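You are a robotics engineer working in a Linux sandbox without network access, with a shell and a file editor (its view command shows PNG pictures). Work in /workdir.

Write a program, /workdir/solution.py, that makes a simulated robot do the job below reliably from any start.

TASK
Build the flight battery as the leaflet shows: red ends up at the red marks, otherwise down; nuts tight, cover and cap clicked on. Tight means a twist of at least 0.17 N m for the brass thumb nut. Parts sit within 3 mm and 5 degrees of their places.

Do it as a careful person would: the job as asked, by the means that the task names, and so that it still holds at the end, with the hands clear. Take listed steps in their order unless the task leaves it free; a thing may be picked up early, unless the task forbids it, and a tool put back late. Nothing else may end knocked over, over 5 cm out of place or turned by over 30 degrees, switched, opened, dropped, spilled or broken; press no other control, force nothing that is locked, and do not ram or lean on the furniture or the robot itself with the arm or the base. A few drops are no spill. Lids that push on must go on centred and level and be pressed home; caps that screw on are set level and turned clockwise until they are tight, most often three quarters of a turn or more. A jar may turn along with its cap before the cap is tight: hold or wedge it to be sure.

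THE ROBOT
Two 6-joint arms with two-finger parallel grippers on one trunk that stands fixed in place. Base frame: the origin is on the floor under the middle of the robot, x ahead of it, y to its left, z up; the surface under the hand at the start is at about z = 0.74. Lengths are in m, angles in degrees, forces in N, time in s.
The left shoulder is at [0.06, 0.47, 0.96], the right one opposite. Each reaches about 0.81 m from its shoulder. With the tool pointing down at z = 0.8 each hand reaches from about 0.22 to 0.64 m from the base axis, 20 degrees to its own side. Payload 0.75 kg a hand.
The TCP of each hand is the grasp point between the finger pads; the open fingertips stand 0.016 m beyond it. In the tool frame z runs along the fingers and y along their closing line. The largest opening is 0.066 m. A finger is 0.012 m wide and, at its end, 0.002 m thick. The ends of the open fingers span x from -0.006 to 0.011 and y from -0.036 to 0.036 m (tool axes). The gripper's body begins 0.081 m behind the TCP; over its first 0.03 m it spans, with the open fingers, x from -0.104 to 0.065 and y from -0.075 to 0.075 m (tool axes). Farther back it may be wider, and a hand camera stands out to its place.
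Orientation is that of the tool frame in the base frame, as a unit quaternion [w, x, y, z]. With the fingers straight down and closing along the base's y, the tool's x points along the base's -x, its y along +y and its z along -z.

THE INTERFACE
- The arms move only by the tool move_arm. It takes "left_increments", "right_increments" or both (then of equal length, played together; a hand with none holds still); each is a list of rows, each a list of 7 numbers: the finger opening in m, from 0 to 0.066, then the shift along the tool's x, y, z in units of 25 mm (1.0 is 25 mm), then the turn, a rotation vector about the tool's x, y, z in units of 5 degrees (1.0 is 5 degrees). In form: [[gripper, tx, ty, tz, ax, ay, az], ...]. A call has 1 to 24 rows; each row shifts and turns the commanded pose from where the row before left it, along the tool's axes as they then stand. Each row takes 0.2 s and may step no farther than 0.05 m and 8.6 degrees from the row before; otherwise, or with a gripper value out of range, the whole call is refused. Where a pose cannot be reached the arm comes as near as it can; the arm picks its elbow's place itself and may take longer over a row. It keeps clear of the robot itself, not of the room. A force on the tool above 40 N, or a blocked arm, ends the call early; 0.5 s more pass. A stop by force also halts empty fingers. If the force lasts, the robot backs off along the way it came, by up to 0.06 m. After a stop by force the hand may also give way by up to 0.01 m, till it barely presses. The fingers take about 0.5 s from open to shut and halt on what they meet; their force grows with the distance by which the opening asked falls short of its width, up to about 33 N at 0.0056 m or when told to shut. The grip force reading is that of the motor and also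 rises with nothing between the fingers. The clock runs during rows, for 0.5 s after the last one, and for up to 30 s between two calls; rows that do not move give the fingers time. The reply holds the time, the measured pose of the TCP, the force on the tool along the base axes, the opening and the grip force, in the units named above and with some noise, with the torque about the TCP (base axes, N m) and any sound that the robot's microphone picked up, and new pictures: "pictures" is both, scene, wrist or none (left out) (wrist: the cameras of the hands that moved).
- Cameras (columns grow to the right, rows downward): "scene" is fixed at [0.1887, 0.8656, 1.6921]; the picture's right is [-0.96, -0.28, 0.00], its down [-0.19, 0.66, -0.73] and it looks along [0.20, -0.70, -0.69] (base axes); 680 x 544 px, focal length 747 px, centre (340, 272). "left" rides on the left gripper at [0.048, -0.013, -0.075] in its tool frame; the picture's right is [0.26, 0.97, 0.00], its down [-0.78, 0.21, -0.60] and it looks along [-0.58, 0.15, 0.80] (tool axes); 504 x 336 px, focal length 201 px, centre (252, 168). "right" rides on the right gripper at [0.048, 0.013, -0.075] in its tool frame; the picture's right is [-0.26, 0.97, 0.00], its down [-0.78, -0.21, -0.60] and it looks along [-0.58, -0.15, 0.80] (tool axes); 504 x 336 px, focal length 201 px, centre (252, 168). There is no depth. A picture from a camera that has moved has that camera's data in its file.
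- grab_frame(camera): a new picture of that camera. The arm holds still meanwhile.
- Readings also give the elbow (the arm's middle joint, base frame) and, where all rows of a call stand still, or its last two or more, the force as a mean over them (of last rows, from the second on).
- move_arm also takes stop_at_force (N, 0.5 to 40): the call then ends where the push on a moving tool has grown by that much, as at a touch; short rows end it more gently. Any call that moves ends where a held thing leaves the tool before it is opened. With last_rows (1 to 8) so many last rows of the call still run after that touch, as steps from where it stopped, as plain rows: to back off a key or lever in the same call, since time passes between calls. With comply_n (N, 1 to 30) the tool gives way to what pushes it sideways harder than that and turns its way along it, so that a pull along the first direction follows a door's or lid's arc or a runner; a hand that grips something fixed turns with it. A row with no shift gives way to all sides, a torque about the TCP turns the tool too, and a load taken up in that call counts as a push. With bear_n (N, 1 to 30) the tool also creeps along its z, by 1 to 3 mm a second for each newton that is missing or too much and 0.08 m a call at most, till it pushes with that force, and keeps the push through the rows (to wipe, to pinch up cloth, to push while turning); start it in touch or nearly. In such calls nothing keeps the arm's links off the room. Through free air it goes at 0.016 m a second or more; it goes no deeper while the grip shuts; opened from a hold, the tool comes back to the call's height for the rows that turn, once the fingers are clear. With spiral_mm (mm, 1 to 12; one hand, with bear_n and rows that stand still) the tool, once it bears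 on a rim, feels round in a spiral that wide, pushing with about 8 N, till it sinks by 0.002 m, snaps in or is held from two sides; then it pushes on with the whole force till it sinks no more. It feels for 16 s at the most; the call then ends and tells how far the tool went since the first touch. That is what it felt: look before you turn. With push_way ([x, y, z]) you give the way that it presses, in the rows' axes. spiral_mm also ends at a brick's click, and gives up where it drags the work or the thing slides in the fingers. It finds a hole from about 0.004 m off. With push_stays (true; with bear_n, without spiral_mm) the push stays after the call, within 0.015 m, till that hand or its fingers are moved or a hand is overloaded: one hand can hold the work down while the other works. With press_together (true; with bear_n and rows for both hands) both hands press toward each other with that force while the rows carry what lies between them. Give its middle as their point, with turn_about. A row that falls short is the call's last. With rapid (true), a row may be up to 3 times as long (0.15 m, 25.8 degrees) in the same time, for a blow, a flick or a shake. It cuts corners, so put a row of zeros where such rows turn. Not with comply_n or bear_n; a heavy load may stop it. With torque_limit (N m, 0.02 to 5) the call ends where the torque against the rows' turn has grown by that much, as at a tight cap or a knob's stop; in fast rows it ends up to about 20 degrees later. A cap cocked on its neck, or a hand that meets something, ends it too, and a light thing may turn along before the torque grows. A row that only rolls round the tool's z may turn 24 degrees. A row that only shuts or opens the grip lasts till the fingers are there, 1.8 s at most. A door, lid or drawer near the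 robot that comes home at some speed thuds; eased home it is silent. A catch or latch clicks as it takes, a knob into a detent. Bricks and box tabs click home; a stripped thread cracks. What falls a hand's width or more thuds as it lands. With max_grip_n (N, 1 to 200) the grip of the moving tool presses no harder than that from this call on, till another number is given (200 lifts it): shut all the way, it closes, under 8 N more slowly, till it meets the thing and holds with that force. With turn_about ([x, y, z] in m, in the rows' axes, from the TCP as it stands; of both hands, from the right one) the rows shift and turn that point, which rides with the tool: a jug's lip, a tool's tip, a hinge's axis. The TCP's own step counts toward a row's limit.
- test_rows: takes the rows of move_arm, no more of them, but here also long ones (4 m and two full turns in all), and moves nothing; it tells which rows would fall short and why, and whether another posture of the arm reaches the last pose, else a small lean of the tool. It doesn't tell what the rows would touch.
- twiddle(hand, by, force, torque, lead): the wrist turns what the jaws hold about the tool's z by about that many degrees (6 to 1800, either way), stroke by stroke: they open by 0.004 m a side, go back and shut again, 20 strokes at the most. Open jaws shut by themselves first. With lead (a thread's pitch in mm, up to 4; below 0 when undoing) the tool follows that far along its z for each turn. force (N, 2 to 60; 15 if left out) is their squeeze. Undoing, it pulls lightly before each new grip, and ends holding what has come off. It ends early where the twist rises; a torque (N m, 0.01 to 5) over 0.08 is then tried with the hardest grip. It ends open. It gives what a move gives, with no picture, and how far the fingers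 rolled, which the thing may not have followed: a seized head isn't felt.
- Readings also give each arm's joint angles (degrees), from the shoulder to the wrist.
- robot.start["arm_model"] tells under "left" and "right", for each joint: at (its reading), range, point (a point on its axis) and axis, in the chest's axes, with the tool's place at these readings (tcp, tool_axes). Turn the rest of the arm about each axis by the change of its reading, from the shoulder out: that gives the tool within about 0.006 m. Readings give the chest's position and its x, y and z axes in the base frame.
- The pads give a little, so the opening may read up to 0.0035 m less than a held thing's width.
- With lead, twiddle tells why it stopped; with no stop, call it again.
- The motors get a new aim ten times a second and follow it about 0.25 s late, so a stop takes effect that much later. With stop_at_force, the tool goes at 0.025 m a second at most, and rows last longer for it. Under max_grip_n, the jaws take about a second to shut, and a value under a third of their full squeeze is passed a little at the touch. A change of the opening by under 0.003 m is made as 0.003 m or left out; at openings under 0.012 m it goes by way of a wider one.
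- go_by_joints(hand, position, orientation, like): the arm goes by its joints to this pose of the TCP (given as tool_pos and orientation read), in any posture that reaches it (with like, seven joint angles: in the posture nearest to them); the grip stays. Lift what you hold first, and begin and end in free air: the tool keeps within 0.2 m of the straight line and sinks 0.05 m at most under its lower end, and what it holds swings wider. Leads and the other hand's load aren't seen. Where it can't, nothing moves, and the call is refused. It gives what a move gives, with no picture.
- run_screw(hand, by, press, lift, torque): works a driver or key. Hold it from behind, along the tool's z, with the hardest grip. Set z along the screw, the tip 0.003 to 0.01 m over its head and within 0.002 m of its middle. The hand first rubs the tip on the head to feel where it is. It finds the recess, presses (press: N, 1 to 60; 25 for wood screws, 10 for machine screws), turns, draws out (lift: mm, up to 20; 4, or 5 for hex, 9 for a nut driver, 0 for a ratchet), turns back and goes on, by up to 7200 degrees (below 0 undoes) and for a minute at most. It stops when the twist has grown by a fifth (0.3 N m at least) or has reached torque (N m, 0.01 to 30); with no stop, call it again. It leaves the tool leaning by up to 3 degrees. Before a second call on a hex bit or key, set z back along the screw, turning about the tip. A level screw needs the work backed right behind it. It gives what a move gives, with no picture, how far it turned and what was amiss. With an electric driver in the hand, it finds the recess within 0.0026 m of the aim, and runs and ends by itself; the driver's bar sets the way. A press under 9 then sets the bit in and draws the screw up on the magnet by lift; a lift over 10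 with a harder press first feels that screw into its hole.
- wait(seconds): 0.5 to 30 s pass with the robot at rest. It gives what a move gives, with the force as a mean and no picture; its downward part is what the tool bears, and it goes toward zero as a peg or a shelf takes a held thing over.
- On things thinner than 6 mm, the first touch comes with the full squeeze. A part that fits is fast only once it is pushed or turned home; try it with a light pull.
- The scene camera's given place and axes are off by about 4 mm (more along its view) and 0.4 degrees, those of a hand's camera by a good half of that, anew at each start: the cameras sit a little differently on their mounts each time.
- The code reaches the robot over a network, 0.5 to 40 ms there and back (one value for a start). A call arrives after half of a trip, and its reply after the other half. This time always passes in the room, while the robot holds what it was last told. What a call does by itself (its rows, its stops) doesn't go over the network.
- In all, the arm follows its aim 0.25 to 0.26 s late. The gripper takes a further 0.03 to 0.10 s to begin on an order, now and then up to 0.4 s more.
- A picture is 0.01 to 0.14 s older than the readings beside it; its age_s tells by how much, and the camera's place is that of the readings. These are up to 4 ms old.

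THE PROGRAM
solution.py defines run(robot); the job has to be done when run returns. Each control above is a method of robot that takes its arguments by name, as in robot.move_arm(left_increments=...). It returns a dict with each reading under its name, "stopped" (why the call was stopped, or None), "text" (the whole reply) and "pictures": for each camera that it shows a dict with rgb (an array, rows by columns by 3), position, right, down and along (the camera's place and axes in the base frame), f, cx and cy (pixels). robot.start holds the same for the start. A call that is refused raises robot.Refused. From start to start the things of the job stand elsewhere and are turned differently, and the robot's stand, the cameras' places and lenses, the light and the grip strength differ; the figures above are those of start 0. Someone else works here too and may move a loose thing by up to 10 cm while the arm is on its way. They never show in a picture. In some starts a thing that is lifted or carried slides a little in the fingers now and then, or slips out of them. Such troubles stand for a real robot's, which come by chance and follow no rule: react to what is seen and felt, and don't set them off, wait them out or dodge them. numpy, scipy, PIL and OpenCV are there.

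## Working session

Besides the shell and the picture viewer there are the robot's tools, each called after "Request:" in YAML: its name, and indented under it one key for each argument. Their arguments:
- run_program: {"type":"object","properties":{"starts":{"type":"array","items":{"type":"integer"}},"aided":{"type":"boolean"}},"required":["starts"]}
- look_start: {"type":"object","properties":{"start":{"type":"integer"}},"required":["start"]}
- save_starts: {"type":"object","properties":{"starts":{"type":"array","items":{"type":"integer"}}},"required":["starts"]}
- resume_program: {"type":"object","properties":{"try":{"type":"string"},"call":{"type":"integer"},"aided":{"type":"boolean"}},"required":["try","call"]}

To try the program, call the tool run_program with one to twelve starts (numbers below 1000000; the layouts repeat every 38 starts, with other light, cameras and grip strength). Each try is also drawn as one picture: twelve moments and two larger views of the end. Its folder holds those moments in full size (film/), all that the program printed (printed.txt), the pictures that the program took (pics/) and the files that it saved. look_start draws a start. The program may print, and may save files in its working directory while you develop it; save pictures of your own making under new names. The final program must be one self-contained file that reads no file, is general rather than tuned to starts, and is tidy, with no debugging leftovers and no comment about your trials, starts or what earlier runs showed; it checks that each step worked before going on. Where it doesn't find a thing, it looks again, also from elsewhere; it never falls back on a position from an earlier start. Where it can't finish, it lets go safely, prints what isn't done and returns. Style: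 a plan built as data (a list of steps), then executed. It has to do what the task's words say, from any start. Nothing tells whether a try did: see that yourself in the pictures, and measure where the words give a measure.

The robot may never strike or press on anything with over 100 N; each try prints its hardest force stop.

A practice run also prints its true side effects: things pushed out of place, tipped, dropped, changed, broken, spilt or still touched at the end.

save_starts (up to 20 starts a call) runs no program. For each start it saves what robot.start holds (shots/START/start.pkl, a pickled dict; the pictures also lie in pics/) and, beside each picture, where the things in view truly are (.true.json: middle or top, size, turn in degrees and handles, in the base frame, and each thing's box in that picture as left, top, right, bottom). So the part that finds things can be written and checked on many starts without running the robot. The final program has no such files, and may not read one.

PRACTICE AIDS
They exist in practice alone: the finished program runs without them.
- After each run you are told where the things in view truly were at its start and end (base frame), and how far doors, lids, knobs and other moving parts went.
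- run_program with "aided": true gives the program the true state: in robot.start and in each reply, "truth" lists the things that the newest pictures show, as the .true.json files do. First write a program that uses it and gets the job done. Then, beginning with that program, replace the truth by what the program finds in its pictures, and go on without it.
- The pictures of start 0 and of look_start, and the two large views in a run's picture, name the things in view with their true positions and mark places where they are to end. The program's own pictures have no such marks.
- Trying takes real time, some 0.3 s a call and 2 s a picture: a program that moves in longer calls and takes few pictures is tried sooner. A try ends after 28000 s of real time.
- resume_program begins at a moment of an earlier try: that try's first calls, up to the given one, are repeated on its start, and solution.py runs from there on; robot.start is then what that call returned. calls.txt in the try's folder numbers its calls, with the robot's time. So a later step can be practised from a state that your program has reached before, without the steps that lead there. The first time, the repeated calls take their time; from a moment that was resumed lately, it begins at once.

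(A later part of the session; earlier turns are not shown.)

```bash
cd /workdir && cat src/a_geo.py src/b_parts.py src/c_view.py
```

```text
import collections
import contextlib
import copy
import functools
import itertools

import cv2
import numpy as np
from scipy.spatial import ConvexHull
from scipy.spatial.transform import Rotation

rad, deg, norm = np.radians, np.degrees, np.linalg.norm
X, Y, Z = np.eye(3)
TABLE = 740.0


# ---------------------------------------------------------------- poses (mm)

def turn(vector):
    return Rotation.from_rotvec(vector).as_matrix()


def turn_of(matrix):
    return Rotation.from_matrix(matrix).as_rotvec()


def about(axis, angle):
    """Rotation about coordinate axis 0, 1 or 2 by an angle in radians."""
    c, s = np.cos(angle), np.sin(angle)
    i, j = (axis + 1) % 3, (axis + 2) % 3
    R = np.eye(3)
    R[i, i], R[i, j], R[j, i], R[j, j] = c, -s, s, c
    return R


def pose(position=(0, 0, 0), rotation=np.eye(3)):
    T = np.eye(4)
    T[:3, :3], T[:3, 3] = rotation, position
    return T


def flat(x, y, z=0.0, yaw=0.0):
    return pose((x, y, z), about(2, rad(yaw)))


def inverse(T):
    return pose(-T[:3, :3].T @ T[:3, 3], T[:3, :3].T)


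def apply(T, points):
    return np.asarray(points) @ T[:3, :3].T + T[:3, 3]


def nudged(T, twist):
    """T shifted by twist[:3] and turned about its own origin by twist[3:]."""
    return pose(T[:3, 3] + twist[:3], turn(twist[3:]) @ T[:3, :3])


def twist_between(A, B):
    return np.r_[B[:3, 3] - A[:3, 3], turn_of(B[:3, :3] @ A[:3, :3].T)]


def twist_at(point, axes=np.eye(3)):
    """Matrix that turns a twist about a point, given in these axes, into one about the origin."""
    return np.block([[axes, np.cross(np.eye(3), point) @ axes], [np.zeros((3, 3)), axes]])


def spread(shift, angle):
    """Standard deviations of a twist, from millimetres and degrees."""
    return np.r_[np.ones(3) * shift, rad(np.ones(3) * angle)]


def shifted(T, vector):
    return pose(T[:3, 3] + vector, T[:3, :3])


def yaw_of(T):
    return deg(np.arctan2(T[1, 0] - T[0, 1], T[0, 0] + T[1, 1]))


def tilt_of(T):
    return deg(np.arccos(np.clip(T[2, 2], -1, 1)))


def unit(v):
    return v / np.maximum(norm(v, axis=-1, keepdims=True), 1e-9)


def wrapped(angle, period=360.0):
    return (angle + period / 2) % period - period / 2


# -------------------------------------------------------------------- solids

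def line_samples(a, b, step=1.0):
    n = max(1, int(norm(b - a) / step))
    t = (np.arange(n) + 0.5)[:, None] / n
    return np.c_[a + t * (b - a), np.tile(unit(b - a), (n, 1))]


def ring_samples(x, y, z, r, step=1.0):
    a = np.linspace(0, 2 * np.pi, max(12, int(2 * np.pi * r / step)), endpoint=False)
    c, s, o = np.cos(a), np.sin(a), np.zeros_like(a)
    return np.c_[x + r * c, y + r * s, o + z, -s, c, o]


def thinned(points, step=3.0):
    return points[np.unique(np.floor(points / step), axis=0, return_index=True)[1]]


def through_tubes(eye, rays, tubes):
    """Where each ray enters and leaves each upright tube (x, y, r)."""
    off = eye[:2] - tubes[:, :2]
    a = np.maximum((rays[:, :2] ** 2).sum(1), 1e-12)[:, None]
    b = rays[:, :2] @ off.T
    disc = b * b - a * ((off ** 2).sum(1) - tubes[:, 2] ** 2)
    root = np.sqrt(np.maximum(disc, 0))
    return np.where(disc > 0, (-b - root) / a, np.inf), np.where(disc > 0, (-b + root) / a, -np.inf)


class Solid:
    """A convex block or an upright rod, with upright holes through it."""

    def __init__(self, colour, planes, edges, span, tube=None, holes=(), traced=True, corners=None):
        self.colour, self.planes, self.span, self.traced = colour, np.array(planes, float), span, traced
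        self.tube = None if tube is None else np.array([tube], float)
        self.holes = np.array(holes, float).reshape(-1, 3)
        rims = [ring_samples(x, y, z, r) for x, y, r in self.holes for z in span]
        self.edges = np.vstack(edges + rims)
        self.corners = thinned(self.edges[:, :3] if corners is None else corners)

    def outline(self, eye):
        """Points and tangents of all edges, with a rod's two limbs as seen from the eye."""
        if self.tube is None:
            return self.edges
        x, y, r = self.tube[0]
        far = np.hypot(eye[0] - x, eye[1] - y)
        if far <= r:
            return self.edges
        angles = np.arctan2(eye[1] - y, eye[0] - x) + np.array([1, -1]) * np.arccos(r / far)
        limbs = [line_samples(*(np.array([x + r * np.cos(a), y + r * np.sin(a), z]) for z in self.span))
                 for a in angles]
        return np.vstack([self.edges] + limbs)

    def hit(self, eye, rays):
        """Distance along each ray to the solid, and whether it ends on the wall of a hole."""
        slope = rays @ self.planes[:, :3].T
        t = -(self.planes[:, :3] @ eye + self.planes[:, 3]) / np.where(slope == 0, 1e-12, slope)
        near = np.where(slope < 0, t, -np.inf).max(1)
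        far = np.where(slope >= 0, t, np.inf).min(1)
        if self.tube is not None:
            t0, t1 = through_tubes(eye, rays, self.tube)
            near, far = np.maximum(near, t0[:, 0]), np.minimum(far, t1[:, 0])
        wall = np.zeros(len(rays), bool)
        if len(self.holes):
            t0, t1 = through_tubes(eye, rays, self.holes)
            inside = (t0 <= near[:, None]) & (near[:, None] < t1)
            wall = inside.any(1)
            near = np.where(wall, np.where(inside, t1, -np.inf).max(1), near)
        return np.where((near < far) & (near > 0), near, np.inf), wall

    def distance(self, points):
        """How far points lie outside the solid's faces (holes left out), negative inside."""
        d = points @ self.planes[:, :3].T + self.planes[:, 3]
        if self.tube is not None:
            d = np.c_[d, norm(points[:, :2] - self.tube[0, :2], axis=1) - self.tube[0, 2]]
        return d.max(1)


def block(colour, half_x, half_y, z0, z1, x=0.0, y=0.0, **more):
    lo, hi = np.array([x - half_x, y - half_y, z0]), np.array([x + half_x, y + half_y, z1])
    planes = np.vstack([np.c_[np.eye(3), -hi], np.c_[-np.eye(3), lo]])
    corners = [np.where(k, hi, lo) for k in itertools.product((0, 1), repeat=3)]
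    edges = [line_samples(a, b) for a, b in itertools.combinations(corners, 2) if (a != b).sum() == 1]
    return Solid(colour, planes, edges, (z0, z1), **more)


def rod(colour, r, z0, z1, x=0.0, y=0.0, bore=0.0, **more):
    edges = [ring_samples(x, y, z, r) for z in (z0, z1)]
    return Solid(colour, [(0, 0, 1, -z1), (0, 0, -1, z0)], edges, (z0, z1), (x, y, r),
                 [(x, y, bore)] if bore else (), **more)


def hull(colour, corners, lines=()):
    corners = np.array(corners, float)
    shell = ConvexHull(corners)
    pairs = lines or {tuple(sorted(p)) for s in shell.simplices for p in itertools.combinations(s, 2)}
    edges = [line_samples(corners[a], corners[b], 1.0 if lines else 6.0) for a, b in pairs]
    return Solid(colour, np.unique(shell.equations.round(6), axis=0), edges,
                 (corners[:, 2].min(), corners[:, 2].max()), traced=bool(lines),
                 corners=np.vstack([line_samples(a, b, 4.0)[:, :3] for a, b in itertools.combinations(corners, 2)]
                                   + [corners]))


class Shape:
    def __init__(self, *solids):
        self.solids = solids
        self.points = np.vstack([s.corners for s in solids])
        self.boxes = np.array([(s.corners.min(0), s.corners.max(0)) for s in solids])
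        self.middle = (self.points.min(0) + self.points.max(0)) / 2
        self.radius = norm(self.points - self.middle, axis=1).max() + 1

    def distance(self, points, enough):
        points = points[((points > self.boxes[:, 0].min(0) - enough) & (points < self.boxes[:, 1].max(0) + enough)).all(1)]
        if not len(points):
            return enough
        near = ((self.boxes[:, 0] < points.max(0) + enough) & (self.boxes[:, 1] > points.min(0) - enough)).all(1)
        return min([enough] + [self.solids[k].distance(points).min() for k in np.flatnonzero(near)])


class Body:
    def __init__(self, kind, shape, T):
        self.kind, self.shape, self.T = kind, shape, T


def clearance(body, others, enough=15.0):
    """Room between a body and the others, as far as it is less than enough."""
    middle = apply(body.T, body.shape.middle)
    for other in others:
        if norm(apply(other.T, other.shape.middle) - middle) < body.shape.radius + other.shape.radius + enough:
            for a, b in ((body, other), (other, body)):
                enough = b.shape.distance(apply(inverse(b.T) @ a.T, a.shape.points), max(enough, 0)) if enough > 0 else enough
    return enough


def lowest(body):
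    return (body.shape.points @ body.T[2, :3]).min() + body.T[2, 3]


# --------------------------------------------------------------------- parts
# Each part has its origin under its middle, x ahead and y to the left as it lies in the pack.

BEIGE = np.array([160.0, 145, 110])
SLATE, STEEL, BLUE, RED = (70, 70, 72), (150, 150, 148), (30, 65, 130), (200, 55, 40)
TEAL, BLACK, GREEN, OLIVE = (55, 140, 110), (42, 41, 39), (30, 90, 45), (85, 105, 82)
ORANGE, COPPER, BRASS, YELLOW = (200, 85, 30), (150, 80, 35), (140, 100, 25), (195, 155, 25)
WHITE, PAPER = (200, 195, 180), (290, 280, 265)

COLUMNS = (-37.5, -12.5, 12.5, 37.5)
HOLES = [(x, y) for y in COLUMNS for x in (12.5, -12.5)]
STUDS = (-63.0, 63.0)
SLOTS = [(x, y) for y in (-75, -25, 25, 75) for x in (-25, 25)]
NEST_FLOOR, BLOCK_TOP, BOARD_TOP, STUD_TOP = 7.8, 34.0, 91.7, 105.0


def rack_shape(slots):
    return Shape(block(WHITE, 47, 97, 0, 18, traced=False), block(WHITE, 47, 97, 18, 22),
                 *[rod(TEAL, 10.25, 6, 75.5, x, y) for x, y in slots],
                 *[rod(STEEL, 9, 70, 75.6, x, y, traced=False) for x, y in slots])


def leaflet_shape(side, front):
    """The leaflet on its easel, with these margins."""
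    profile = ((-96.5, 0), (-56, 80), (37.5, 265), (96.5, 265), (96.5, 0))
    corners = [(x - front, y, z) for y in (-210 - side, 210 + side) for x, z in profile]
    return Shape(hull(PAPER, corners, [(0, 1), (5, 6), (0, 5)]))


def base_shape(marked):
    return Shape(
        block(SLATE, 29, 81, 0, BLOCK_TOP, holes=[(x, y, 11.05) for x, y in HOLES]),
        block(BLACK, 25, 50, 7, 7.8, traced=False),
        *[rod(COPPER, 7.5, 7, 8, x, y, traced=False) for x, y in HOLES],
        *[block(RED, 2.8, 8, 26.5, BLOCK_TOP + 0.25, np.sign(x) * 26.5, y) for x, y in marked],
        *[rod((110, 100, 85), 2.87, 30, 89, 0, y) for y in STUDS],
        *[rod((170, 170, 165), 2.9, 89, STUD_TOP, 0, y, traced=False) for y in STUDS],
        block(BLUE, 35.6, 87.65, -1.45, 7.6), block(STEEL, 44, 104, -NEST_FLOOR, -1.45, traced=False))


SHAPES = {
    "base": base_shape([]),
    "rack": rack_shape([]),
    "cell": Shape(rod(TEAL, 10.25, 0.3, 69.7)),
    "cell, red up": Shape(rod(TEAL, 10.25, 0.3, 57.8), rod(RED, 10.3, 57.8, 69), rod(STEEL, 4.5, 60, 70)),
    "cell, red down": Shape(rod(TEAL, 10.25, 12.2, 69.7), rod(RED, 10.3, 1, 12.2),
                            rod(STEEL, 9, 60, 70, traced=False)),
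    "frame": Shape(
        block(BLACK, 24.45, 74, 0, 2.9, holes=[(x, y, 5) for x, y in HOLES] + [(0, y, 3.4) for y in STUDS]),
        *[rod(BLACK, 8, 1, 17, 0, y, bore=3.4) for y in STUDS],
        *[block(BLACK, 24.45, 3.25, 1, 7.5, 0, y) for y in (-50, -25, 0, 25, 50)],
        *[block(BLACK, 1.35, 50, 1, 7.5, x, 0) for x in (-23.1, 23.1)]),
    "link": Shape(block(COPPER, 20.5, 8, 0, 2.9), block(ORANGE, 10.9, 5.9, 1, 13)),
    "board": Shape(
        block(GREEN, 22, 74, 0, 1.5, holes=[(0, y, 3.4) for y in STUDS]),
        *[block((55, 70, 55), 15.7, 5.8, 1, 11, 0, y, traced=False) for y in (-19, 19)],
        *[block(STEEL, 15.7, 5.8, 11, 11.1, 0, y) for y in (-19, 19)],
        *[block((58, 58, 58), 2.9, 4.4, 1, 2.8, x, y) for x in (-12, 0, 12) for y in (-37.6, 37.6)],
        rod(BLACK, 9, 1, 25.5), rod((165, 125, 40), 7.5, 20, 33)),
    "nut": Shape(rod(BRASS, 12.5, 3.5, 14, bore=3.3), rod(BRASS, 8, 0, 4, bore=3.3, traced=False)),
    "cover": Shape(block(OLIVE, 29, 81, 0, 79, holes=[(0, 0, 11.5)]),
                   block((230, 165, 35), 0.2, 70.1, 58, 66.5, -29.1)),
    "cap": Shape(rod(YELLOW, 12.25, 0, 14)),
}

VIVID = ("link", "nut", "cap")
WEIGHTS = {"cell": 0.7, "cover": 1.0}

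# What a part is found by: its hue (degrees), saturation and brightness (the table has 160), the height
# of that colour over the table, its area (mm2), the gaps that it may have, the yaws to try, and the
# least shares of its body and of its colour that have to show.
Look = collections.namedtuple("Look", "hue saturation brightness height area gap yaws bare likeness", defaults=(0.75, 0.55))
LOOKS = {
    "base": Look((195, 245), (0.3, 1), (25, 255), 10, (300, 9000), 30, (0,)),
    "rack": Look((130, 190), (0.25, 1), (40, 255), 42, (700, 22000), 50, range(-90, 90, 9), 0.5, 0.35),
    "cell": Look((130, 190), (0.25, 1), (40, 255), 15, (300, 3500), 4, range(-90, 90, 15), 0.75, 0.35),
    "cover": Look((62, 165), (0.08, 0.42), (30, 190), 45, (5000, 40000), 10, range(-42, 43, 7)),
    "board": Look((85, 165), (0.2, 1), (25, 190), 2, (1500, 8000), 16, range(-88, 90, 8)),
    "frame": Look((0, 360), (0, 0.4), (5, 82), 6, (2500, 11000), 4, range(-88, 90, 8)),
    "link": Look((11, 33), (0.45, 1), (40, 999), 6, (200, 1400), 4, range(-90, 90, 12)),
    "nut": Look((33, 66), (0.48, 1), (40, 999), 8, (200, 1400), 4, (0,)),
    "cap": Look((33, 66), (0.48, 1), (40, 999), 8, (200, 1400), 4, (0,)),
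}


# The ways in which a part may rest on the table, if not just on its underside.
STANCES = {"base": [flat(0, 0, NEST_FLOOR)], "cell": [flat(0, 0), pose((-35, 0, 10.25), about(1, np.pi / 2))]}


@functools.lru_cache(maxsize=32)
def hand_shape(opening):
    """The gripper in tool axes."""
    blade = np.array([(10, 0.1, 16.1), (-1.9, 0, 16.3), (7.9, 2.1, 16), (-1.5, 2.1, 16),
                      (20.9, 5.2, -40), (-21.8, 5.55, -40), (19.45, 26.5, -40), (-18, 26, -40)])
    root = np.array([(x, y, z) for y in (5.5, 27)
                     for x, z in ((20.9, -38), (29, -46), (29, -55), (21, -81), (-21, -81), (-25, -52), (-21, -38))])
    fingers = [hull(BLACK, (corners + (0, opening / 2, 0)) * (1, side, 1), lines)
               for side in (1, -1) for corners, lines in ((blade, [(0, 1), (1, 5), (2, 6)]), (root, ()))]
    bulk = [block(BLACK, 32, 75, -112, -81, traced=False), block(BLACK, 32, 40, -200, -112, traced=False),
            block(BLACK, 36, 26, -165, -90, -68, traced=False), block(BLACK, 16, 30, -112, -77, 49, traced=False)]
    return Shape(*fingers, *bulk)


# ------------------------------------------------------------------ pictures

RANDOM = np.random.default_rng(0)
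EDGE_NOISE = 0.9


def cast(bodies, eye, rays):
    """Depth, expected colour and index of the body that each ray meets first (-1: none)."""
    depth = np.full(len(rays), np.inf)
    colour = np.tile(BEIGE, (len(rays), 1))
    owner = np.full(len(rays), -1)
    for k, body in enumerate(bodies):
        to = apply(body.T, body.shape.middle) - eye
        rows = np.flatnonzero(to @ to - np.maximum(rays @ to, 0) ** 2 < body.shape.radius ** 2)
        if not len(rows):
            continue
        start, ways = apply(inverse(body.T), eye), rays[rows] @ body.T[:3, :3]
        for solid in body.shape.solids:
            t, wall = solid.hit(start, ways)
            first = np.flatnonzero(t < depth[rows])
            top = start[2] + t[first] * ways[first, 2] > solid.span[1] - 1e-3
            shade = np.where(wall[first], 0.35, np.where(top, 1.0, 0.7))
            depth[rows[first]], owner[rows[first]] = t[first], k
            colour[rows[first]] = shade[:, None] * solid.colour
    return depth, colour, owner


def contrast(a, b):
    """The part of the steps from colours a to b that holds in any light, and whether they have such a part."""
    sizes, grey = norm([a, b], axis=2), unit(unit(a + 10) + unit(b + 10))
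    light = ((b - a) * grey).sum(1, keepdims=True) * grey
    step = b - a - light * np.clip(2.3 - sizes.max(0) / sizes.min(0), 0, 0.9)[:, None]
    firm = norm(step, axis=1) > 25
    return np.where(firm[:, None], step, b - a), firm


def coloured(look, colours):
    """Which of the colours are those of a look."""
    hsv = cv2.cvtColor(np.array(colours, np.float32).reshape(-1, 1, 3), cv2.COLOR_RGB2HSV).reshape(colours.shape)
    low, high = np.transpose([look.hue, look.saturation, look.brightness])
    return ((low <= hsv) & (hsv <= high)).all(-1)


class Edges:
    """Points on model edges that a picture should show, with the colour step across each."""

    def __init__(self, **columns):
        self.__dict__.update(columns)

    def __len__(self):
        return len(self.point)

    def __getitem__(self, rows):
        return Edges(**{name: column[rows] for name, column in self.__dict__.items()})


class View:
    """A picture, with the pose T of its camera (x right, y down, z ahead)."""

    def __init__(self, picture):
        self.rgb = np.array(picture["rgb"], np.float32)
        self.f, self.centre = picture["f"], np.array([picture["cx"], picture["cy"]]) - 0.5
        axes = Rotation.from_matrix(np.c_[picture["right"], picture["down"], picture["along"]])
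        self.T = pose(1000 * np.array(picture["position"]), axes.as_matrix())
        self.size = np.array(self.rgb.shape[1::-1])
        self.slopes = {}

    @property
    def eye(self):
        return self.T[:3, 3]

    def project(self, points):
        local = (points - self.eye) @ self.T[:3, :3]
        return np.where(local[..., 2:] > 5, local[..., :2] / np.maximum(local[..., 2:], 5), 99) * self.f + self.centre

    def rays(self, pixels):
        return unit(np.c_[(pixels - self.centre) / self.f, np.ones(len(pixels))] @ self.T[:3, :3].T)

    def inside(self, pixels, margin=3):
        return ((pixels >= margin) & (pixels <= self.size - 1 - margin)).all(-1)

    def on_level(self, pixels, z):
        rays = self.rays(pixels)
        return self.eye + rays * ((z - self.eye[2]) / np.minimum(rays[:, 2:], -0.02))

    def sample(self, pixels, image=None, mode=cv2.INTER_LINEAR):
        where = np.ascontiguousarray(pixels, np.float32).reshape(len(pixels), -1, 2)
        found = cv2.remap(self.rgb if image is None else image, where, None, mode, borderMode=cv2.BORDER_REPLICATE)
        return found.reshape(pixels.shape[:-1] + (-1,))

    def silhouette(self, bodies):
        """Mask of the pixels that these bodies cover."""
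        mask = np.zeros(self.rgb.shape[:2], np.uint8)
        for body in bodies:
            for solid in body.shape.solids:
                points = apply(body.T, solid.corners)
                pixels = self.project(points[(points - self.eye) @ self.T[:3, 2] > 6])
                if len(pixels) > 2:
                    cv2.fillConvexPoly(mask, cv2.convexHull(np.clip(pixels, -3000, 3000).astype(np.int32)), 1)
        return mask

    def balance(self, bodies, gain):
        """Scales the colours so that the bare table is beige; the old gain serves if little of it shows."""
        grid = np.array([(x, y, TABLE) for x in range(300, 700, 12) for y in range(-380, 340, 12)], float)
        pixels = self.project(grid)
        pixels = pixels[self.inside(pixels)].astype(int)
        pixels = pixels[self.silhouette(bodies)[pixels[:, 1], pixels[:, 0]] == 0]
        colours = self.rgb[pixels[:, 1], pixels[:, 0]]
        if len(colours) > 40:
            gain = BEIGE / np.median(colours[colours.sum(1) > 0.7 * np.percentile(colours.sum(1), 80)], axis=0)
        self.rgb *= gain
        return gain

    def flow(self, points):
        """How the pixels of points move with a twist about the origin of the base frame."""
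        R = self.T[:3, :3]
        local = (points - self.eye) @ R
        g = self.f / local[:, 2, None, None] * (R.T[:2] - (local[:, :2] / local[:, 2:])[:, :, None] * R[:, 2])
        return np.concatenate([g, np.cross(points[:, None], g)], axis=2)

    def trace(self, body, others, spacing=2.0):
        """The edges of a body that are neither hidden nor crowded by other edges."""
        bodies = [body] + others
        eye = apply(inverse(body.T), self.eye)
        rows = np.vstack([s.outline(eye) for s in body.shape.solids if s.traced])
        point = apply(body.T, rows[:, :3])
        pixel = self.project(point)
        run = self.project(point + rows[:, 3:] @ body.T[:3, :3].T) - pixel
        length = norm(run, axis=1) * self.inside(pixel)
        edges = Edges(point=point, pixel=pixel, normal=unit(run)[:, ::-1] * (1, -1))
        edges = edges[np.diff(np.floor(np.cumsum(length) / spacing), prepend=0) > 0]
        way = edges.point - self.eye
        edges = edges[cast(bodies, self.eye, unit(way))[0] > norm(way, axis=1) - 0.7]
        sides = np.array([-0.4, 0.4, -1.8, 1.8])[:, None, None] * edges.normal + edges.pixel
        depth, colour, owner = (a.reshape(4, len(edges), *a.shape[1:])
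                                for a in cast(bodies, self.eye, self.rays(sides.reshape(-1, 2))))
        edges.step, edges.firm = contrast(colour[2], colour[3])
        edges.outward = (owner[2] == 0) * 1.0 - (owner[3] == 0)
        size = norm(edges.step, axis=1)
        clean = (np.abs(((colour[:2] - colour[2:]) * unit(edges.step)).sum(2)) < 0.5 * size).all(0)
        hand = np.array([False] + [b.kind == "hand" for b in others] + [False])[owner]
        screened = hand & ((depth < norm(edges.point - self.eye, axis=1) + 2) | (body.kind not in VIVID))
        return edges[clean & ~screened.any(0) & (owner == 0).any(0) & (size > 12)]

    def response(self, edges, pixels, blur):
        """How well the picture shows each edge at the given pixels (edges by trials by 2), 0 to 1."""
        if blur not in self.slopes:
            soft = cv2.GaussianBlur(self.rgb, (0, 0), blur)
            self.slopes[blur] = [cv2.Sobel(soft, -1, *d, ksize=1, scale=0.5) for d in ((1, 0), (0, 1))]
        gx, gy = (np.einsum("nmc,nc->nm", self.sample(pixels, s), unit(edges.step)) for s in self.slopes[blur])
        nx, ny = edges.normal.T[:, :, None]
        across = gx * nx + gy * ny - 0.7 * np.abs(gy * nx - gx * ny)
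        expected = norm(edges.step, axis=1)[:, None] / (2.5 * np.hypot(blur, 1.0))
        return np.tanh(np.maximum(across, 0) / (0.6 * expected))

    def measure(self, edges, reach):
        """Offset of each edge in the picture along its normal (pixels), and the trust in it."""
        offsets = np.arange(-reach - 2, reach + 2.01, 0.5)
        along = edges.normal[:, ::-1] * (1, -1)
        spots = edges.pixel[:, None] + offsets[:, None] * edges.normal[:, None]
        profile = sum(self.sample(spots + k * along[:, None], mode=cv2.INTER_CUBIC) for k in (-0.7, 0, 0.7)) / 3
        slope, linear = (np.einsum("nkc,nc->nk", p[:, 2:] - p[:, :-2], unit(edges.step))
                         for p in (profile, np.maximum(profile, 0) ** 1.8))
        offsets = offsets[1:-1]
        peaks = (slope[:, 1:-1] >= slope[:, :-2]) & (slope[:, 1:-1] > slope[:, 2:])
        favour = np.exp(-0.5 * (offsets[1:-1] / reach) ** 2) * (np.abs(offsets[1:-1]) <= reach)
        best = (slope[:, 1:-1] * peaks * favour).argmax(1) + 1
        rows = np.arange(len(edges))
        height = slope[rows, best] * peaks[rows, best - 1]
        linear = linear * (np.abs(offsets - offsets[best, None]) <= 2)
        lobe = np.maximum(linear - 0.4 * linear.max(1, keepdims=True), 0)
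        offset = lobe @ offsets / np.maximum(lobe.sum(1), 1e-6)
        trust = np.clip(height / (0.08 * norm(edges.step, axis=1) + 3) - 0.5, 0, 1)
        return offset, trust * (np.abs(offsets[best]) <= reach)

    def search(self, body, others, S):
        """Tries poses of a body, spread by the covariance S. Gives the best score and that pose."""
        edges = self.trace(body, others, 3.0)
        if len(edges) < 10:
            return 0.0, body.T
        edges = edges[::1 + len(edges) // 150]
        root = np.linalg.cholesky(S)
        flow = self.flow(edges.point) @ twist_at(body.T[:3, 3]) @ root
        _, swing, ways = np.linalg.svd(np.einsum("nk,nkj->nj", edges.normal, flow) / len(edges) ** 0.5, False)
        best, limit = np.zeros((1, 6)), np.inf
        for blur in (5.0, 3.0, 1.7, 1.0):
            if blur > 1 and (swing[0] < blur / 1.5 or 4 * blur > np.ptp(edges.pixel, axis=0).max()):
                continue
            count = 1500 if limit > swing[0] > 2 * blur else 400
            jumps = RANDOM.normal(size=(count, 6)) * np.minimum(1.2, limit / np.maximum(swing, 1e-9)) @ ways
            trials = np.vstack([best, best[np.arange(count) % len(best)] + jumps])
            pixels = edges.pixel[:, None] + (flow @ trials.T).transpose(0, 2, 1)
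            score = self.response(edges, pixels, blur).mean(0) - 0.004 * (trials ** 2).sum(1)
            best, limit = trials[np.argsort(-score)[:5]], blur / 3
        return score.max(), nudged(body.T, root @ best[0])

    def refine(self, body, others, expected, S):
        """Moves a body onto its edges, held by a prior. Gives the share of them found and the new covariance."""
        prior = np.diag(np.r_[np.zeros(6), 0.2 ** -2])
        prior[:6, :6] = np.linalg.inv(S)
        for reach in (3.0, 2.0, 1.5):
            edges = self.trace(body, others)
            if len(edges) < 14:
                return None, S
            offset, trust = self.measure(edges, reach)
            flow = self.flow(edges.point) @ twist_at(body.T[:3, 3])
            J = np.c_[np.einsum("nk,nkj->nj", edges.normal, flow), edges.outward]
            pull, change = prior @ np.r_[twist_between(expected, body.T), 0], np.zeros(7)
            for width in (1.0, 0.5, 0.33, 0.33):
                weight = trust / (1 + ((offset - J @ change) / (width * reach)) ** 2) / EDGE_NOISE ** 2
                H = J.T @ (weight[:, None] * J) + prior
                change = np.linalg.solve(H, J.T @ (weight * offset) - pull)
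            body.T = nudged(body.T, change[:6])
        self.fitted = edges, offset - J @ change, trust
        found = (trust > 0.3) & (np.abs(offset - J @ change) < 0.8)
        return np.average(found, weights=np.where(edges.firm, 1, 0.25)), np.linalg.inv(H)[:6, :6]

    def bare(self, body, others):
        """Share of a body that lies in the picture and is not hidden by the others."""
        points = apply(body.T, body.shape.points[::1 + len(body.shape.points) // 150])
        way = points - self.eye
        return np.mean(self.inside(self.project(points)) & (cast(others, self.eye, unit(way))[0] > norm(way, axis=1) - 3))

    def surface(self, body, others):
        """Seen and expected colours on a grid over what shows of a body, and those points in its axes."""
        pixels = self.project(apply(body.T, body.shape.points))
        low, high = np.clip([pixels.min(0), pixels.max(0)], 1, self.size - 2)
        pixels = np.stack(np.meshgrid(*np.linspace(low, high, 30).T), -1).reshape(-1, 2)
        rays = self.rays(pixels)
        depth, colour, owner = cast([body] + others, self.eye, rays)
        own = owner == 0
        return self.sample(pixels)[own], colour[own], apply(inverse(body.T), self.eye + rays[own] * depth[own, None])

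    def likeness(self, body, others):
        """Share of what should show in a body's own colour that does."""
        seen, expected, _ = self.surface(body, others)
        due = coloured(LOOKS[body.kind], expected) if len(seen) else []
        return coloured(LOOKS[body.kind], seen[due]).mean() if any(due) else 0.0

    def blobs(self, look, others, bounds):
        """Middles of the patches of a part's colour, as they lie at its height within the bounds."""
        (x0, x1), (y0, y1) = bounds
        grid = np.stack(np.meshgrid(np.arange(x0, x1, 2.0), np.arange(y0, y1, 2.0), [TABLE + look.height]), -1)[:, :, 0]
        pixels = self.project(grid)
        covered = cv2.dilate(self.silhouette(others), np.ones((5, 5), np.uint8))
        mask = (self.inside(pixels) & (unit(grid - self.eye)[..., 2] < -0.42) & coloured(look, self.sample(pixels))
                & (self.sample(pixels, covered, cv2.INTER_NEAREST)[..., 0] == 0))
        mask = cv2.morphologyEx(mask.astype(np.uint8), cv2.MORPH_OPEN, np.ones((2, 2), np.uint8))
        count, labels = cv2.connectedComponents(cv2.dilate(mask, np.ones((1 + look.gap // 2,) * 2, np.uint8)))
        patches = sorted((grid[(labels == k) & (mask > 0)] for k in range(1, count)), key=len, reverse=True)
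        return [np.mean(cv2.boxPoints(cv2.minAreaRect(p[:, :2].astype(np.float32))), axis=0)
                for p in patches if look.area[0] <= 4 * len(p) <= look.area[1]]
```

```bash
cd /workdir && cat src/d_arm.py src/e_world.py
```

```text
# ---------------------------------------------------------------------- arms

UPPER_ARM, FOREARM, HAND = np.array([59.5, 0, 300]), 300.0, 199.8
LOWEST, HIGHEST = rad([-170, -100, 19, -170, 8, -170]), rad([170, 68, 165, 170, 120, 170])
STIFFNESS = np.array([43, 265, 227, 10, 37, 10.4])
DOWN, PAD = np.diag([-1.0, 1, -1]), np.array([4.0, 0, 12])


def leaning(azimuth, lean, roll=0.0):
    """Tool axes: fingers down, leaning out toward the azimuth, rolled about their own axis (degrees)."""
    return about(2, rad(azimuth)) @ about(1, -rad(lean)) @ DOWN @ about(2, rad(roll))


class Linkage:
    """The joints of one arm: waist, shoulder, elbow, forearm roll, wrist pitch, wrist roll."""

    def __init__(self, shoulder):
        self.shoulder = np.array(shoulder, float)

    def chain(self, q):
        """Tool pose, joint axes and a point on each axis."""
        waist = about(2, q[0])
        fore = waist @ about(1, q[1] + q[2])
        rolled = fore @ about(2, q[3])
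        tool = rolled @ about(1, q[4]) @ about(2, q[5])
        elbow = self.shoulder + waist @ about(1, q[1]) @ UPPER_ARM
        wrist = elbow + FOREARM * fore[:, 2]
        axes = np.array([Z, waist[:, 1], waist[:, 1], fore[:, 2], rolled[:, 1], tool[:, 2]])
        return pose(wrist + HAND * tool[:, 2], tool), axes, np.array([self.shoulder] * 2 + [elbow] + [wrist] * 3)

    def solve(self, T):
        """Joint angles for a tool pose; beyond its reach the arm is stretched toward it."""
        x, y, z = T[:3, 3] - HAND * T[:3, 2] - self.shoulder
        upper, offset = norm(UPPER_ARM), np.arctan2(UPPER_ARM[0], UPPER_ARM[2])
        bend = np.arccos(np.clip((x * x + y * y + z * z - upper ** 2 - FOREARM ** 2) / (2 * upper * FOREARM), -1, 1))
        waist = np.arctan2(y, x)
        lift = np.arctan2(np.hypot(x, y), z) - np.arctan2(FOREARM * np.sin(bend), upper + FOREARM * np.cos(bend))
        M = (about(2, waist) @ about(1, lift + bend)).T @ T[:3, :3]
        return np.array([waist, lift - offset, bend + offset, np.arctan2(M[1, 2], M[0, 2]),
                         np.arccos(np.clip(M[2, 2], -1, 1)), np.arctan2(M[2, 1], -M[2, 0])])

    @staticmethod
    def spare(q):
        """Degrees left to the nearest joint limit."""
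        return deg(min((q - LOWEST).min(), (HIGHEST - q).min()))


class Arm(Linkage):
    """An arm: its readings, its command, and the estimate of where its tool and camera truly are.

    Its errors are six joint offsets, a twist of the camera on its mount, and a small twist of the tool.
    """
    kind = "hand"
    DOUBT = np.r_[rad([1, 1.5, 2, 2, 3, 3]), spread(2.5, 0.3), spread(0.5, 0.15)]

    def __init__(self, side, start):
        self.side, self.sign = side, 1 if side == "left" else -1
        super().__init__((60, 470 * self.sign, 960))
        self.error, self.held, self.gain = np.zeros(18), None, np.ones(3)
        self.read(start)
        self.mount = inverse(self.chain(self.q)[0]) @ View(start["pictures"][side]).T
        self.aim, self.stale, self.asked = self.neutral(self.q)[0], np.inf, 66.0

    def read(self, reply):
        w, x, y, z = reply[self.side + "_orientation"]
        self.q = self.solve(pose(1000 * np.array(reply[self.side + "_tool_pos"]), Rotation.from_quat([x, y, z, w]).as_matrix()))
        self.opening = 1000 * reply[self.side + "_grip_width"]
        self.force = np.array(reply[self.side + "_force"])
        self.shape = hand_shape(round(2 * max(self.opening, 0)) / 2)
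        self.correct(0.0)

    def neutral(self, q):
        """The command that holds the joints at q against their sag, and the play that friction leaves each."""
        T, axes, _ = self.chain(q)
        out, levers = norm((apply(T, (0, 0, -HAND)) - self.shoulder)[:2]), axes[3:5] @ np.cross(Z, T[:3, 2])
        load = 0.0 if self.held is None else WEIGHTS.get(self.held.kind.split(",")[0], 0.0)
        sag = rad([0, 0.0027 * out + 0.2 * load, 0.55 + 0.2 * load, *(0.28 + 0.3 * load) * levers, 0])
        return q - sag, rad([0.28, 0.0016 * out, 0.3, 0.12, 0.15, 0.4])

    @property
    def strain(self):
        """How far the command lies under the one that would hold the tool still."""
        return (self.chain(self.neutral(self.q)[0])[0] - self.chain(self.aim)[0])[2, 3]

    def correct(self, change):
        self.error = self.error + change
        self.T = self.tool_at(self.q)

    def tool_at(self, q):
        return nudged(self.chain(q + self.error[:6])[0], self.error[12:])

    def joints_for(self, T):
        """The readings at which the tool truly stands at T."""
        return self.solve(nudged(T, -self.error[12:])) - self.error[:6]

    def over(self, T, height):
        """The readings from which a move of the shoulder alone brings the tool down by this height to T."""
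        return self.joints_for(T) - np.eye(6)[1] * height / norm((T[:3, 3] - self.shoulder)[:2])

    def jacobian(self, point):
        """The twist about a point that each joint makes."""
        _, axes, pivots = self.chain(self.q + self.error[:6])
        return np.c_[np.cross(axes, point - pivots), axes].T

    @property
    def lens(self):
        return nudged(self.mount, self.error[6:12])

    @property
    def camera(self):
        return self.T @ self.lens

    def motion(self, size):
        """How the tool's pose depends on the unknowns, as a twist about the origin."""
        M = np.zeros((6, size))
        M[:, self.rows] = np.c_[self.jacobian(np.zeros(3)), np.zeros((6, 6)), twist_at(self.T[:3, 3])]
        return M

    def camera_motion(self, size):
        M = self.motion(size)
        M[:, self.rows][:, 6:12] = twist_at(self.camera[:3, 3], self.T[:3, :3])
        return M


# ------------------------------------------------------- what is known so far

class Thing:
    """A part: its pose in the base frame or, while it is held, in the axes of that hand."""

    def __init__(self, kind, T):
        self.kind, self.shape, self.rest, self.hand = kind, SHAPES[kind], T, None
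        self.placed = self.clicked = False

    @property
    def T(self):
        return self.rest if self.hand is None else self.hand.T @ self.rest

    def become(self, kind):
        self.kind, self.shape = kind, SHAPES[kind]

    def correct(self, twist):
        self.rest = nudged(self.rest, twist)

    def motion(self, size):
        """How its pose depends on the unknowns, as a twist about the origin."""
        M = np.zeros((6, size)) if self.hand is None else self.hand.motion(size)
        M[:, self.rows] = twist_at(self.T[:3, 3], np.eye(3) if self.hand is None else self.hand.T[:3, :3])
        return M


class World:
    """The things and the arms' errors, kept in one Kalman filter that the pictures feed."""
    PICTURE_DOUBT = np.diag(spread(0.12, 0.08) ** 2)

    def __init__(self, arms):
        self.arms, self.things, self.members, self.last_seen = arms, [], [], {}
        self.P, self.leaflet = np.zeros((0, 0)), []
        for arm in arms:
            self.enrol(arm, arm.DOUBT)

    def enrol(self, member, doubt):
        member.rows = slice(len(self.P), len(self.P) + len(doubt))
        self.P = np.pad(self.P, (0, len(doubt)))
        self.P[member.rows, member.rows] = np.diag(doubt ** 2)
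        self.members.append(member)

    def add(self, kind, T, doubt):
        thing = Thing(kind, T)
        self.enrol(thing, doubt)
        self.things.append(thing)
        return thing

    def forget(self, thing):
        """Drops a thing that is no longer where it was; its last place tells where to look for it."""
        self.last_seen[family(thing)] = np.r_[thing.T[:2, 3], TABLE]
        self.things.remove(thing)
        if thing.hand:
            thing.hand.held = None

    def loosen(self, thing, doubt, point=None):
        """Adds doubt to a thing's pose; the turn is about a point in the frame that it rests in."""
        B = twist_at(np.zeros(3) if point is None else point - thing.rest[:3, 3])
        self.P[thing.rows, thing.rows] += B @ np.diag(doubt ** 2) @ B.T

    def put(self, thing, T, doubt, hand=None, point=None):
        """Starts a thing's pose afresh, at rest or in a hand."""
        thing.rest, thing.hand = T, hand
        self.P[thing.rows, :] = self.P[:, thing.rows] = 0
        self.loosen(thing, doubt, point)

    def drift(self, arm, distance):
        """The part of an arm's error that depends on its posture fades and renews as it moves."""
        keep = np.exp(-distance / 150.0)
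        rows = slice(arm.rows.stop - 6, arm.rows.stop)
        self.P[rows, :] *= keep
        self.P[:, rows] *= keep
        self.P[rows, rows] += np.diag(arm.DOUBT[-6:] ** 2 * (1 - keep ** 2))
        arm.correct(np.r_[np.zeros(12), (keep - 1) * arm.error[12:]])

    def of(self, kind):
        return [t for t in self.things if t.kind.startswith(kind)]

    @property
    def base(self):
        return self.of("base")[0]

    def bodies(self, *without):
        return [b for b in self.things + self.arms + self.leaflet if b not in without]

    def view(self, arm, picture):
        view = View(picture)
        view.arm, view.T = arm, arm.camera
        arm.gain = view.balance(self.bodies(), arm.gain)
        return view

    def relative(self, view, body):
        """How the pose of a body, as the camera has it, depends on the unknowns; and its covariance."""
        size = len(self.P)
        A = twist_at(-body.T[:3, 3]) @ (body.motion(size) - view.arm.camera_motion(size))
        return A, A @ self.P @ A.T + self.PICTURE_DOUBT

    def sight(self, view, body, least=0.6, start=None):
        """Fits a body to a picture; if enough of its edges show, all estimates learn from that.

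        Gives True then, False if the body is not where it should be, None if it is out of sight.
        """
        view.T = view.arm.camera
        A, S = self.relative(view, body)
        probe, others = Body(body.kind, body.shape, body.T), self.bodies(body)
        probe.T = view.search(probe, others, S)[1] if start is None else start
        view.share, after = view.refine(probe, others, body.T, S)
        if view.share is None:
            return None
        twist, seen = twist_between(body.T, probe.T), inverse(view.T) @ probe.T
        view.surprise = twist @ np.linalg.solve(S, twist)
        if view.share < least or view.surprise > 45:
            return False
        gain = np.linalg.solve(S, A @ self.P).T
        for _ in range(2):
            left = twist_between(body.T, view.arm.camera @ seen) - self.PICTURE_DOUBT @ np.linalg.solve(S, twist)
            for member in self.members:
                member.correct(gain[member.rows] @ left)
        self.P -= gain @ (S - after) @ gain.T
        self.P = (self.P + self.P.T) / 2
        view.T = view.arm.camera
        return True

    def spot(self, view, kind, bounds, shape):
        """Bodies of this kind that a picture shows on the table, apart from the known things; each with its stance."""
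        look, others = LOOKS[kind], self.bodies()
        rough = 12.0 if kind == "cell" else max(4.0, 0.14 * shape.radius)
        S = np.diag(spread((rough, rough, 0.3 * rough), (1.2, 1.2, 5 if len(look.yaws) > 1 else 2)) ** 2)
        for (x, y), stance in itertools.product(view.blobs(look, others, bounds)[:8], STANCES.get(kind, [np.eye(4)])):
            guesses = [Body(kind, shape, flat(x, y, TABLE, yaw) @ stance) for yaw in look.yaws]
            if max(view.bare(guess, others) for guess in guesses[::3]) < look.bare - 0.05:
                continue
            T = max((view.search(guess, others, S) for guess in guesses), key=lambda found: found[0])[1]
            starts = [T @ flat(0, along) for along in ((0, -25, 25) if kind == "frame" else (0,))]
            probes = [Body(kind, shape, start) for start in starts]
            shares = [view.refine(probe, others, probe.T, S)[0] or 0 for probe in probes]
            share, probe = max(shares), probes[np.argmax(shares)]
            view.last = share, view.bare(probe, others), view.likeness(probe, others)
            if share > 0.62 and view.bare(probe, others) > look.bare and view.likeness(probe, others) > look.likeness:
                if kind not in ("nut", "cap") or round_kind(view, probe, others) == kind:
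                    yield probe, stance
                    others = self.bodies()

    def find_leaflet(self, view):
        """The leaflet stands behind the base. It is given a wide berth till a picture shows just where."""
        T = flat(*apply(self.base.T, (235, 0, 0))[:2], TABLE)
        probe, others = Body("leaflet", leaflet_shape(0, 0), T), self.bodies(*self.leaflet)
        S = np.diag(spread((8, 40, 1), (0.5, 0.5, 2.5)) ** 2)
        probe.T = view.search(probe, others, S)[1]
        share, after = view.refine(probe, others, T, S)
        if (share or 0) > 0.85 and after[1, 1] < 6:
            self.leaflet = [Body("leaflet", leaflet_shape(8, 12), probe.T)]
        self.leaflet = self.leaflet or [Body("leaflet", leaflet_shape(60, 18), T)]

    def adopt(self, view, probe, stance):
        """Makes a spotted body a known thing."""
        foot = probe.T @ inverse(stance)
        T = flat(*foot[:2, 3], TABLE, yaw_of(foot)) @ stance
        thing = self.add(probe.kind, T, spread((30, 30, 0.5 if probe.kind == "base" else 0.2), (0.1, 0.1, 10)))
        thing.shape = probe.shape
        if not self.sight(view, thing, start=probe.T):
            self.things.remove(thing)


def family(thing):
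    return thing.kind.split(",")[0]


def round_kind(view, body, others):
    """Tells a nut, with its dark bore, from the cap; None if the picture is too coarse for that."""
    seen, _, points = view.surface(Body("cap", SHAPES["cap"], body.T), others)
    off, top = norm(points[:, :2], axis=1), points[:, 2] > 13.9
    middle, ring = seen[top & (off < 3)].sum(1), seen[top & (off > 6.5) & (off < 10)].sum(1)
    across = view.f * 6.6 * (view.eye[2] - body.T[2, 3]) / norm(view.eye - body.T[:3, 3]) ** 2
    if len(middle) < 3 or len(ring) < 20 or across < 3:
        return None
    depth = middle.min() / np.median(ring)
    view.depth = depth, across
    return "nut" if depth < 0.8 else "cap" if depth > 0.88 else None
```

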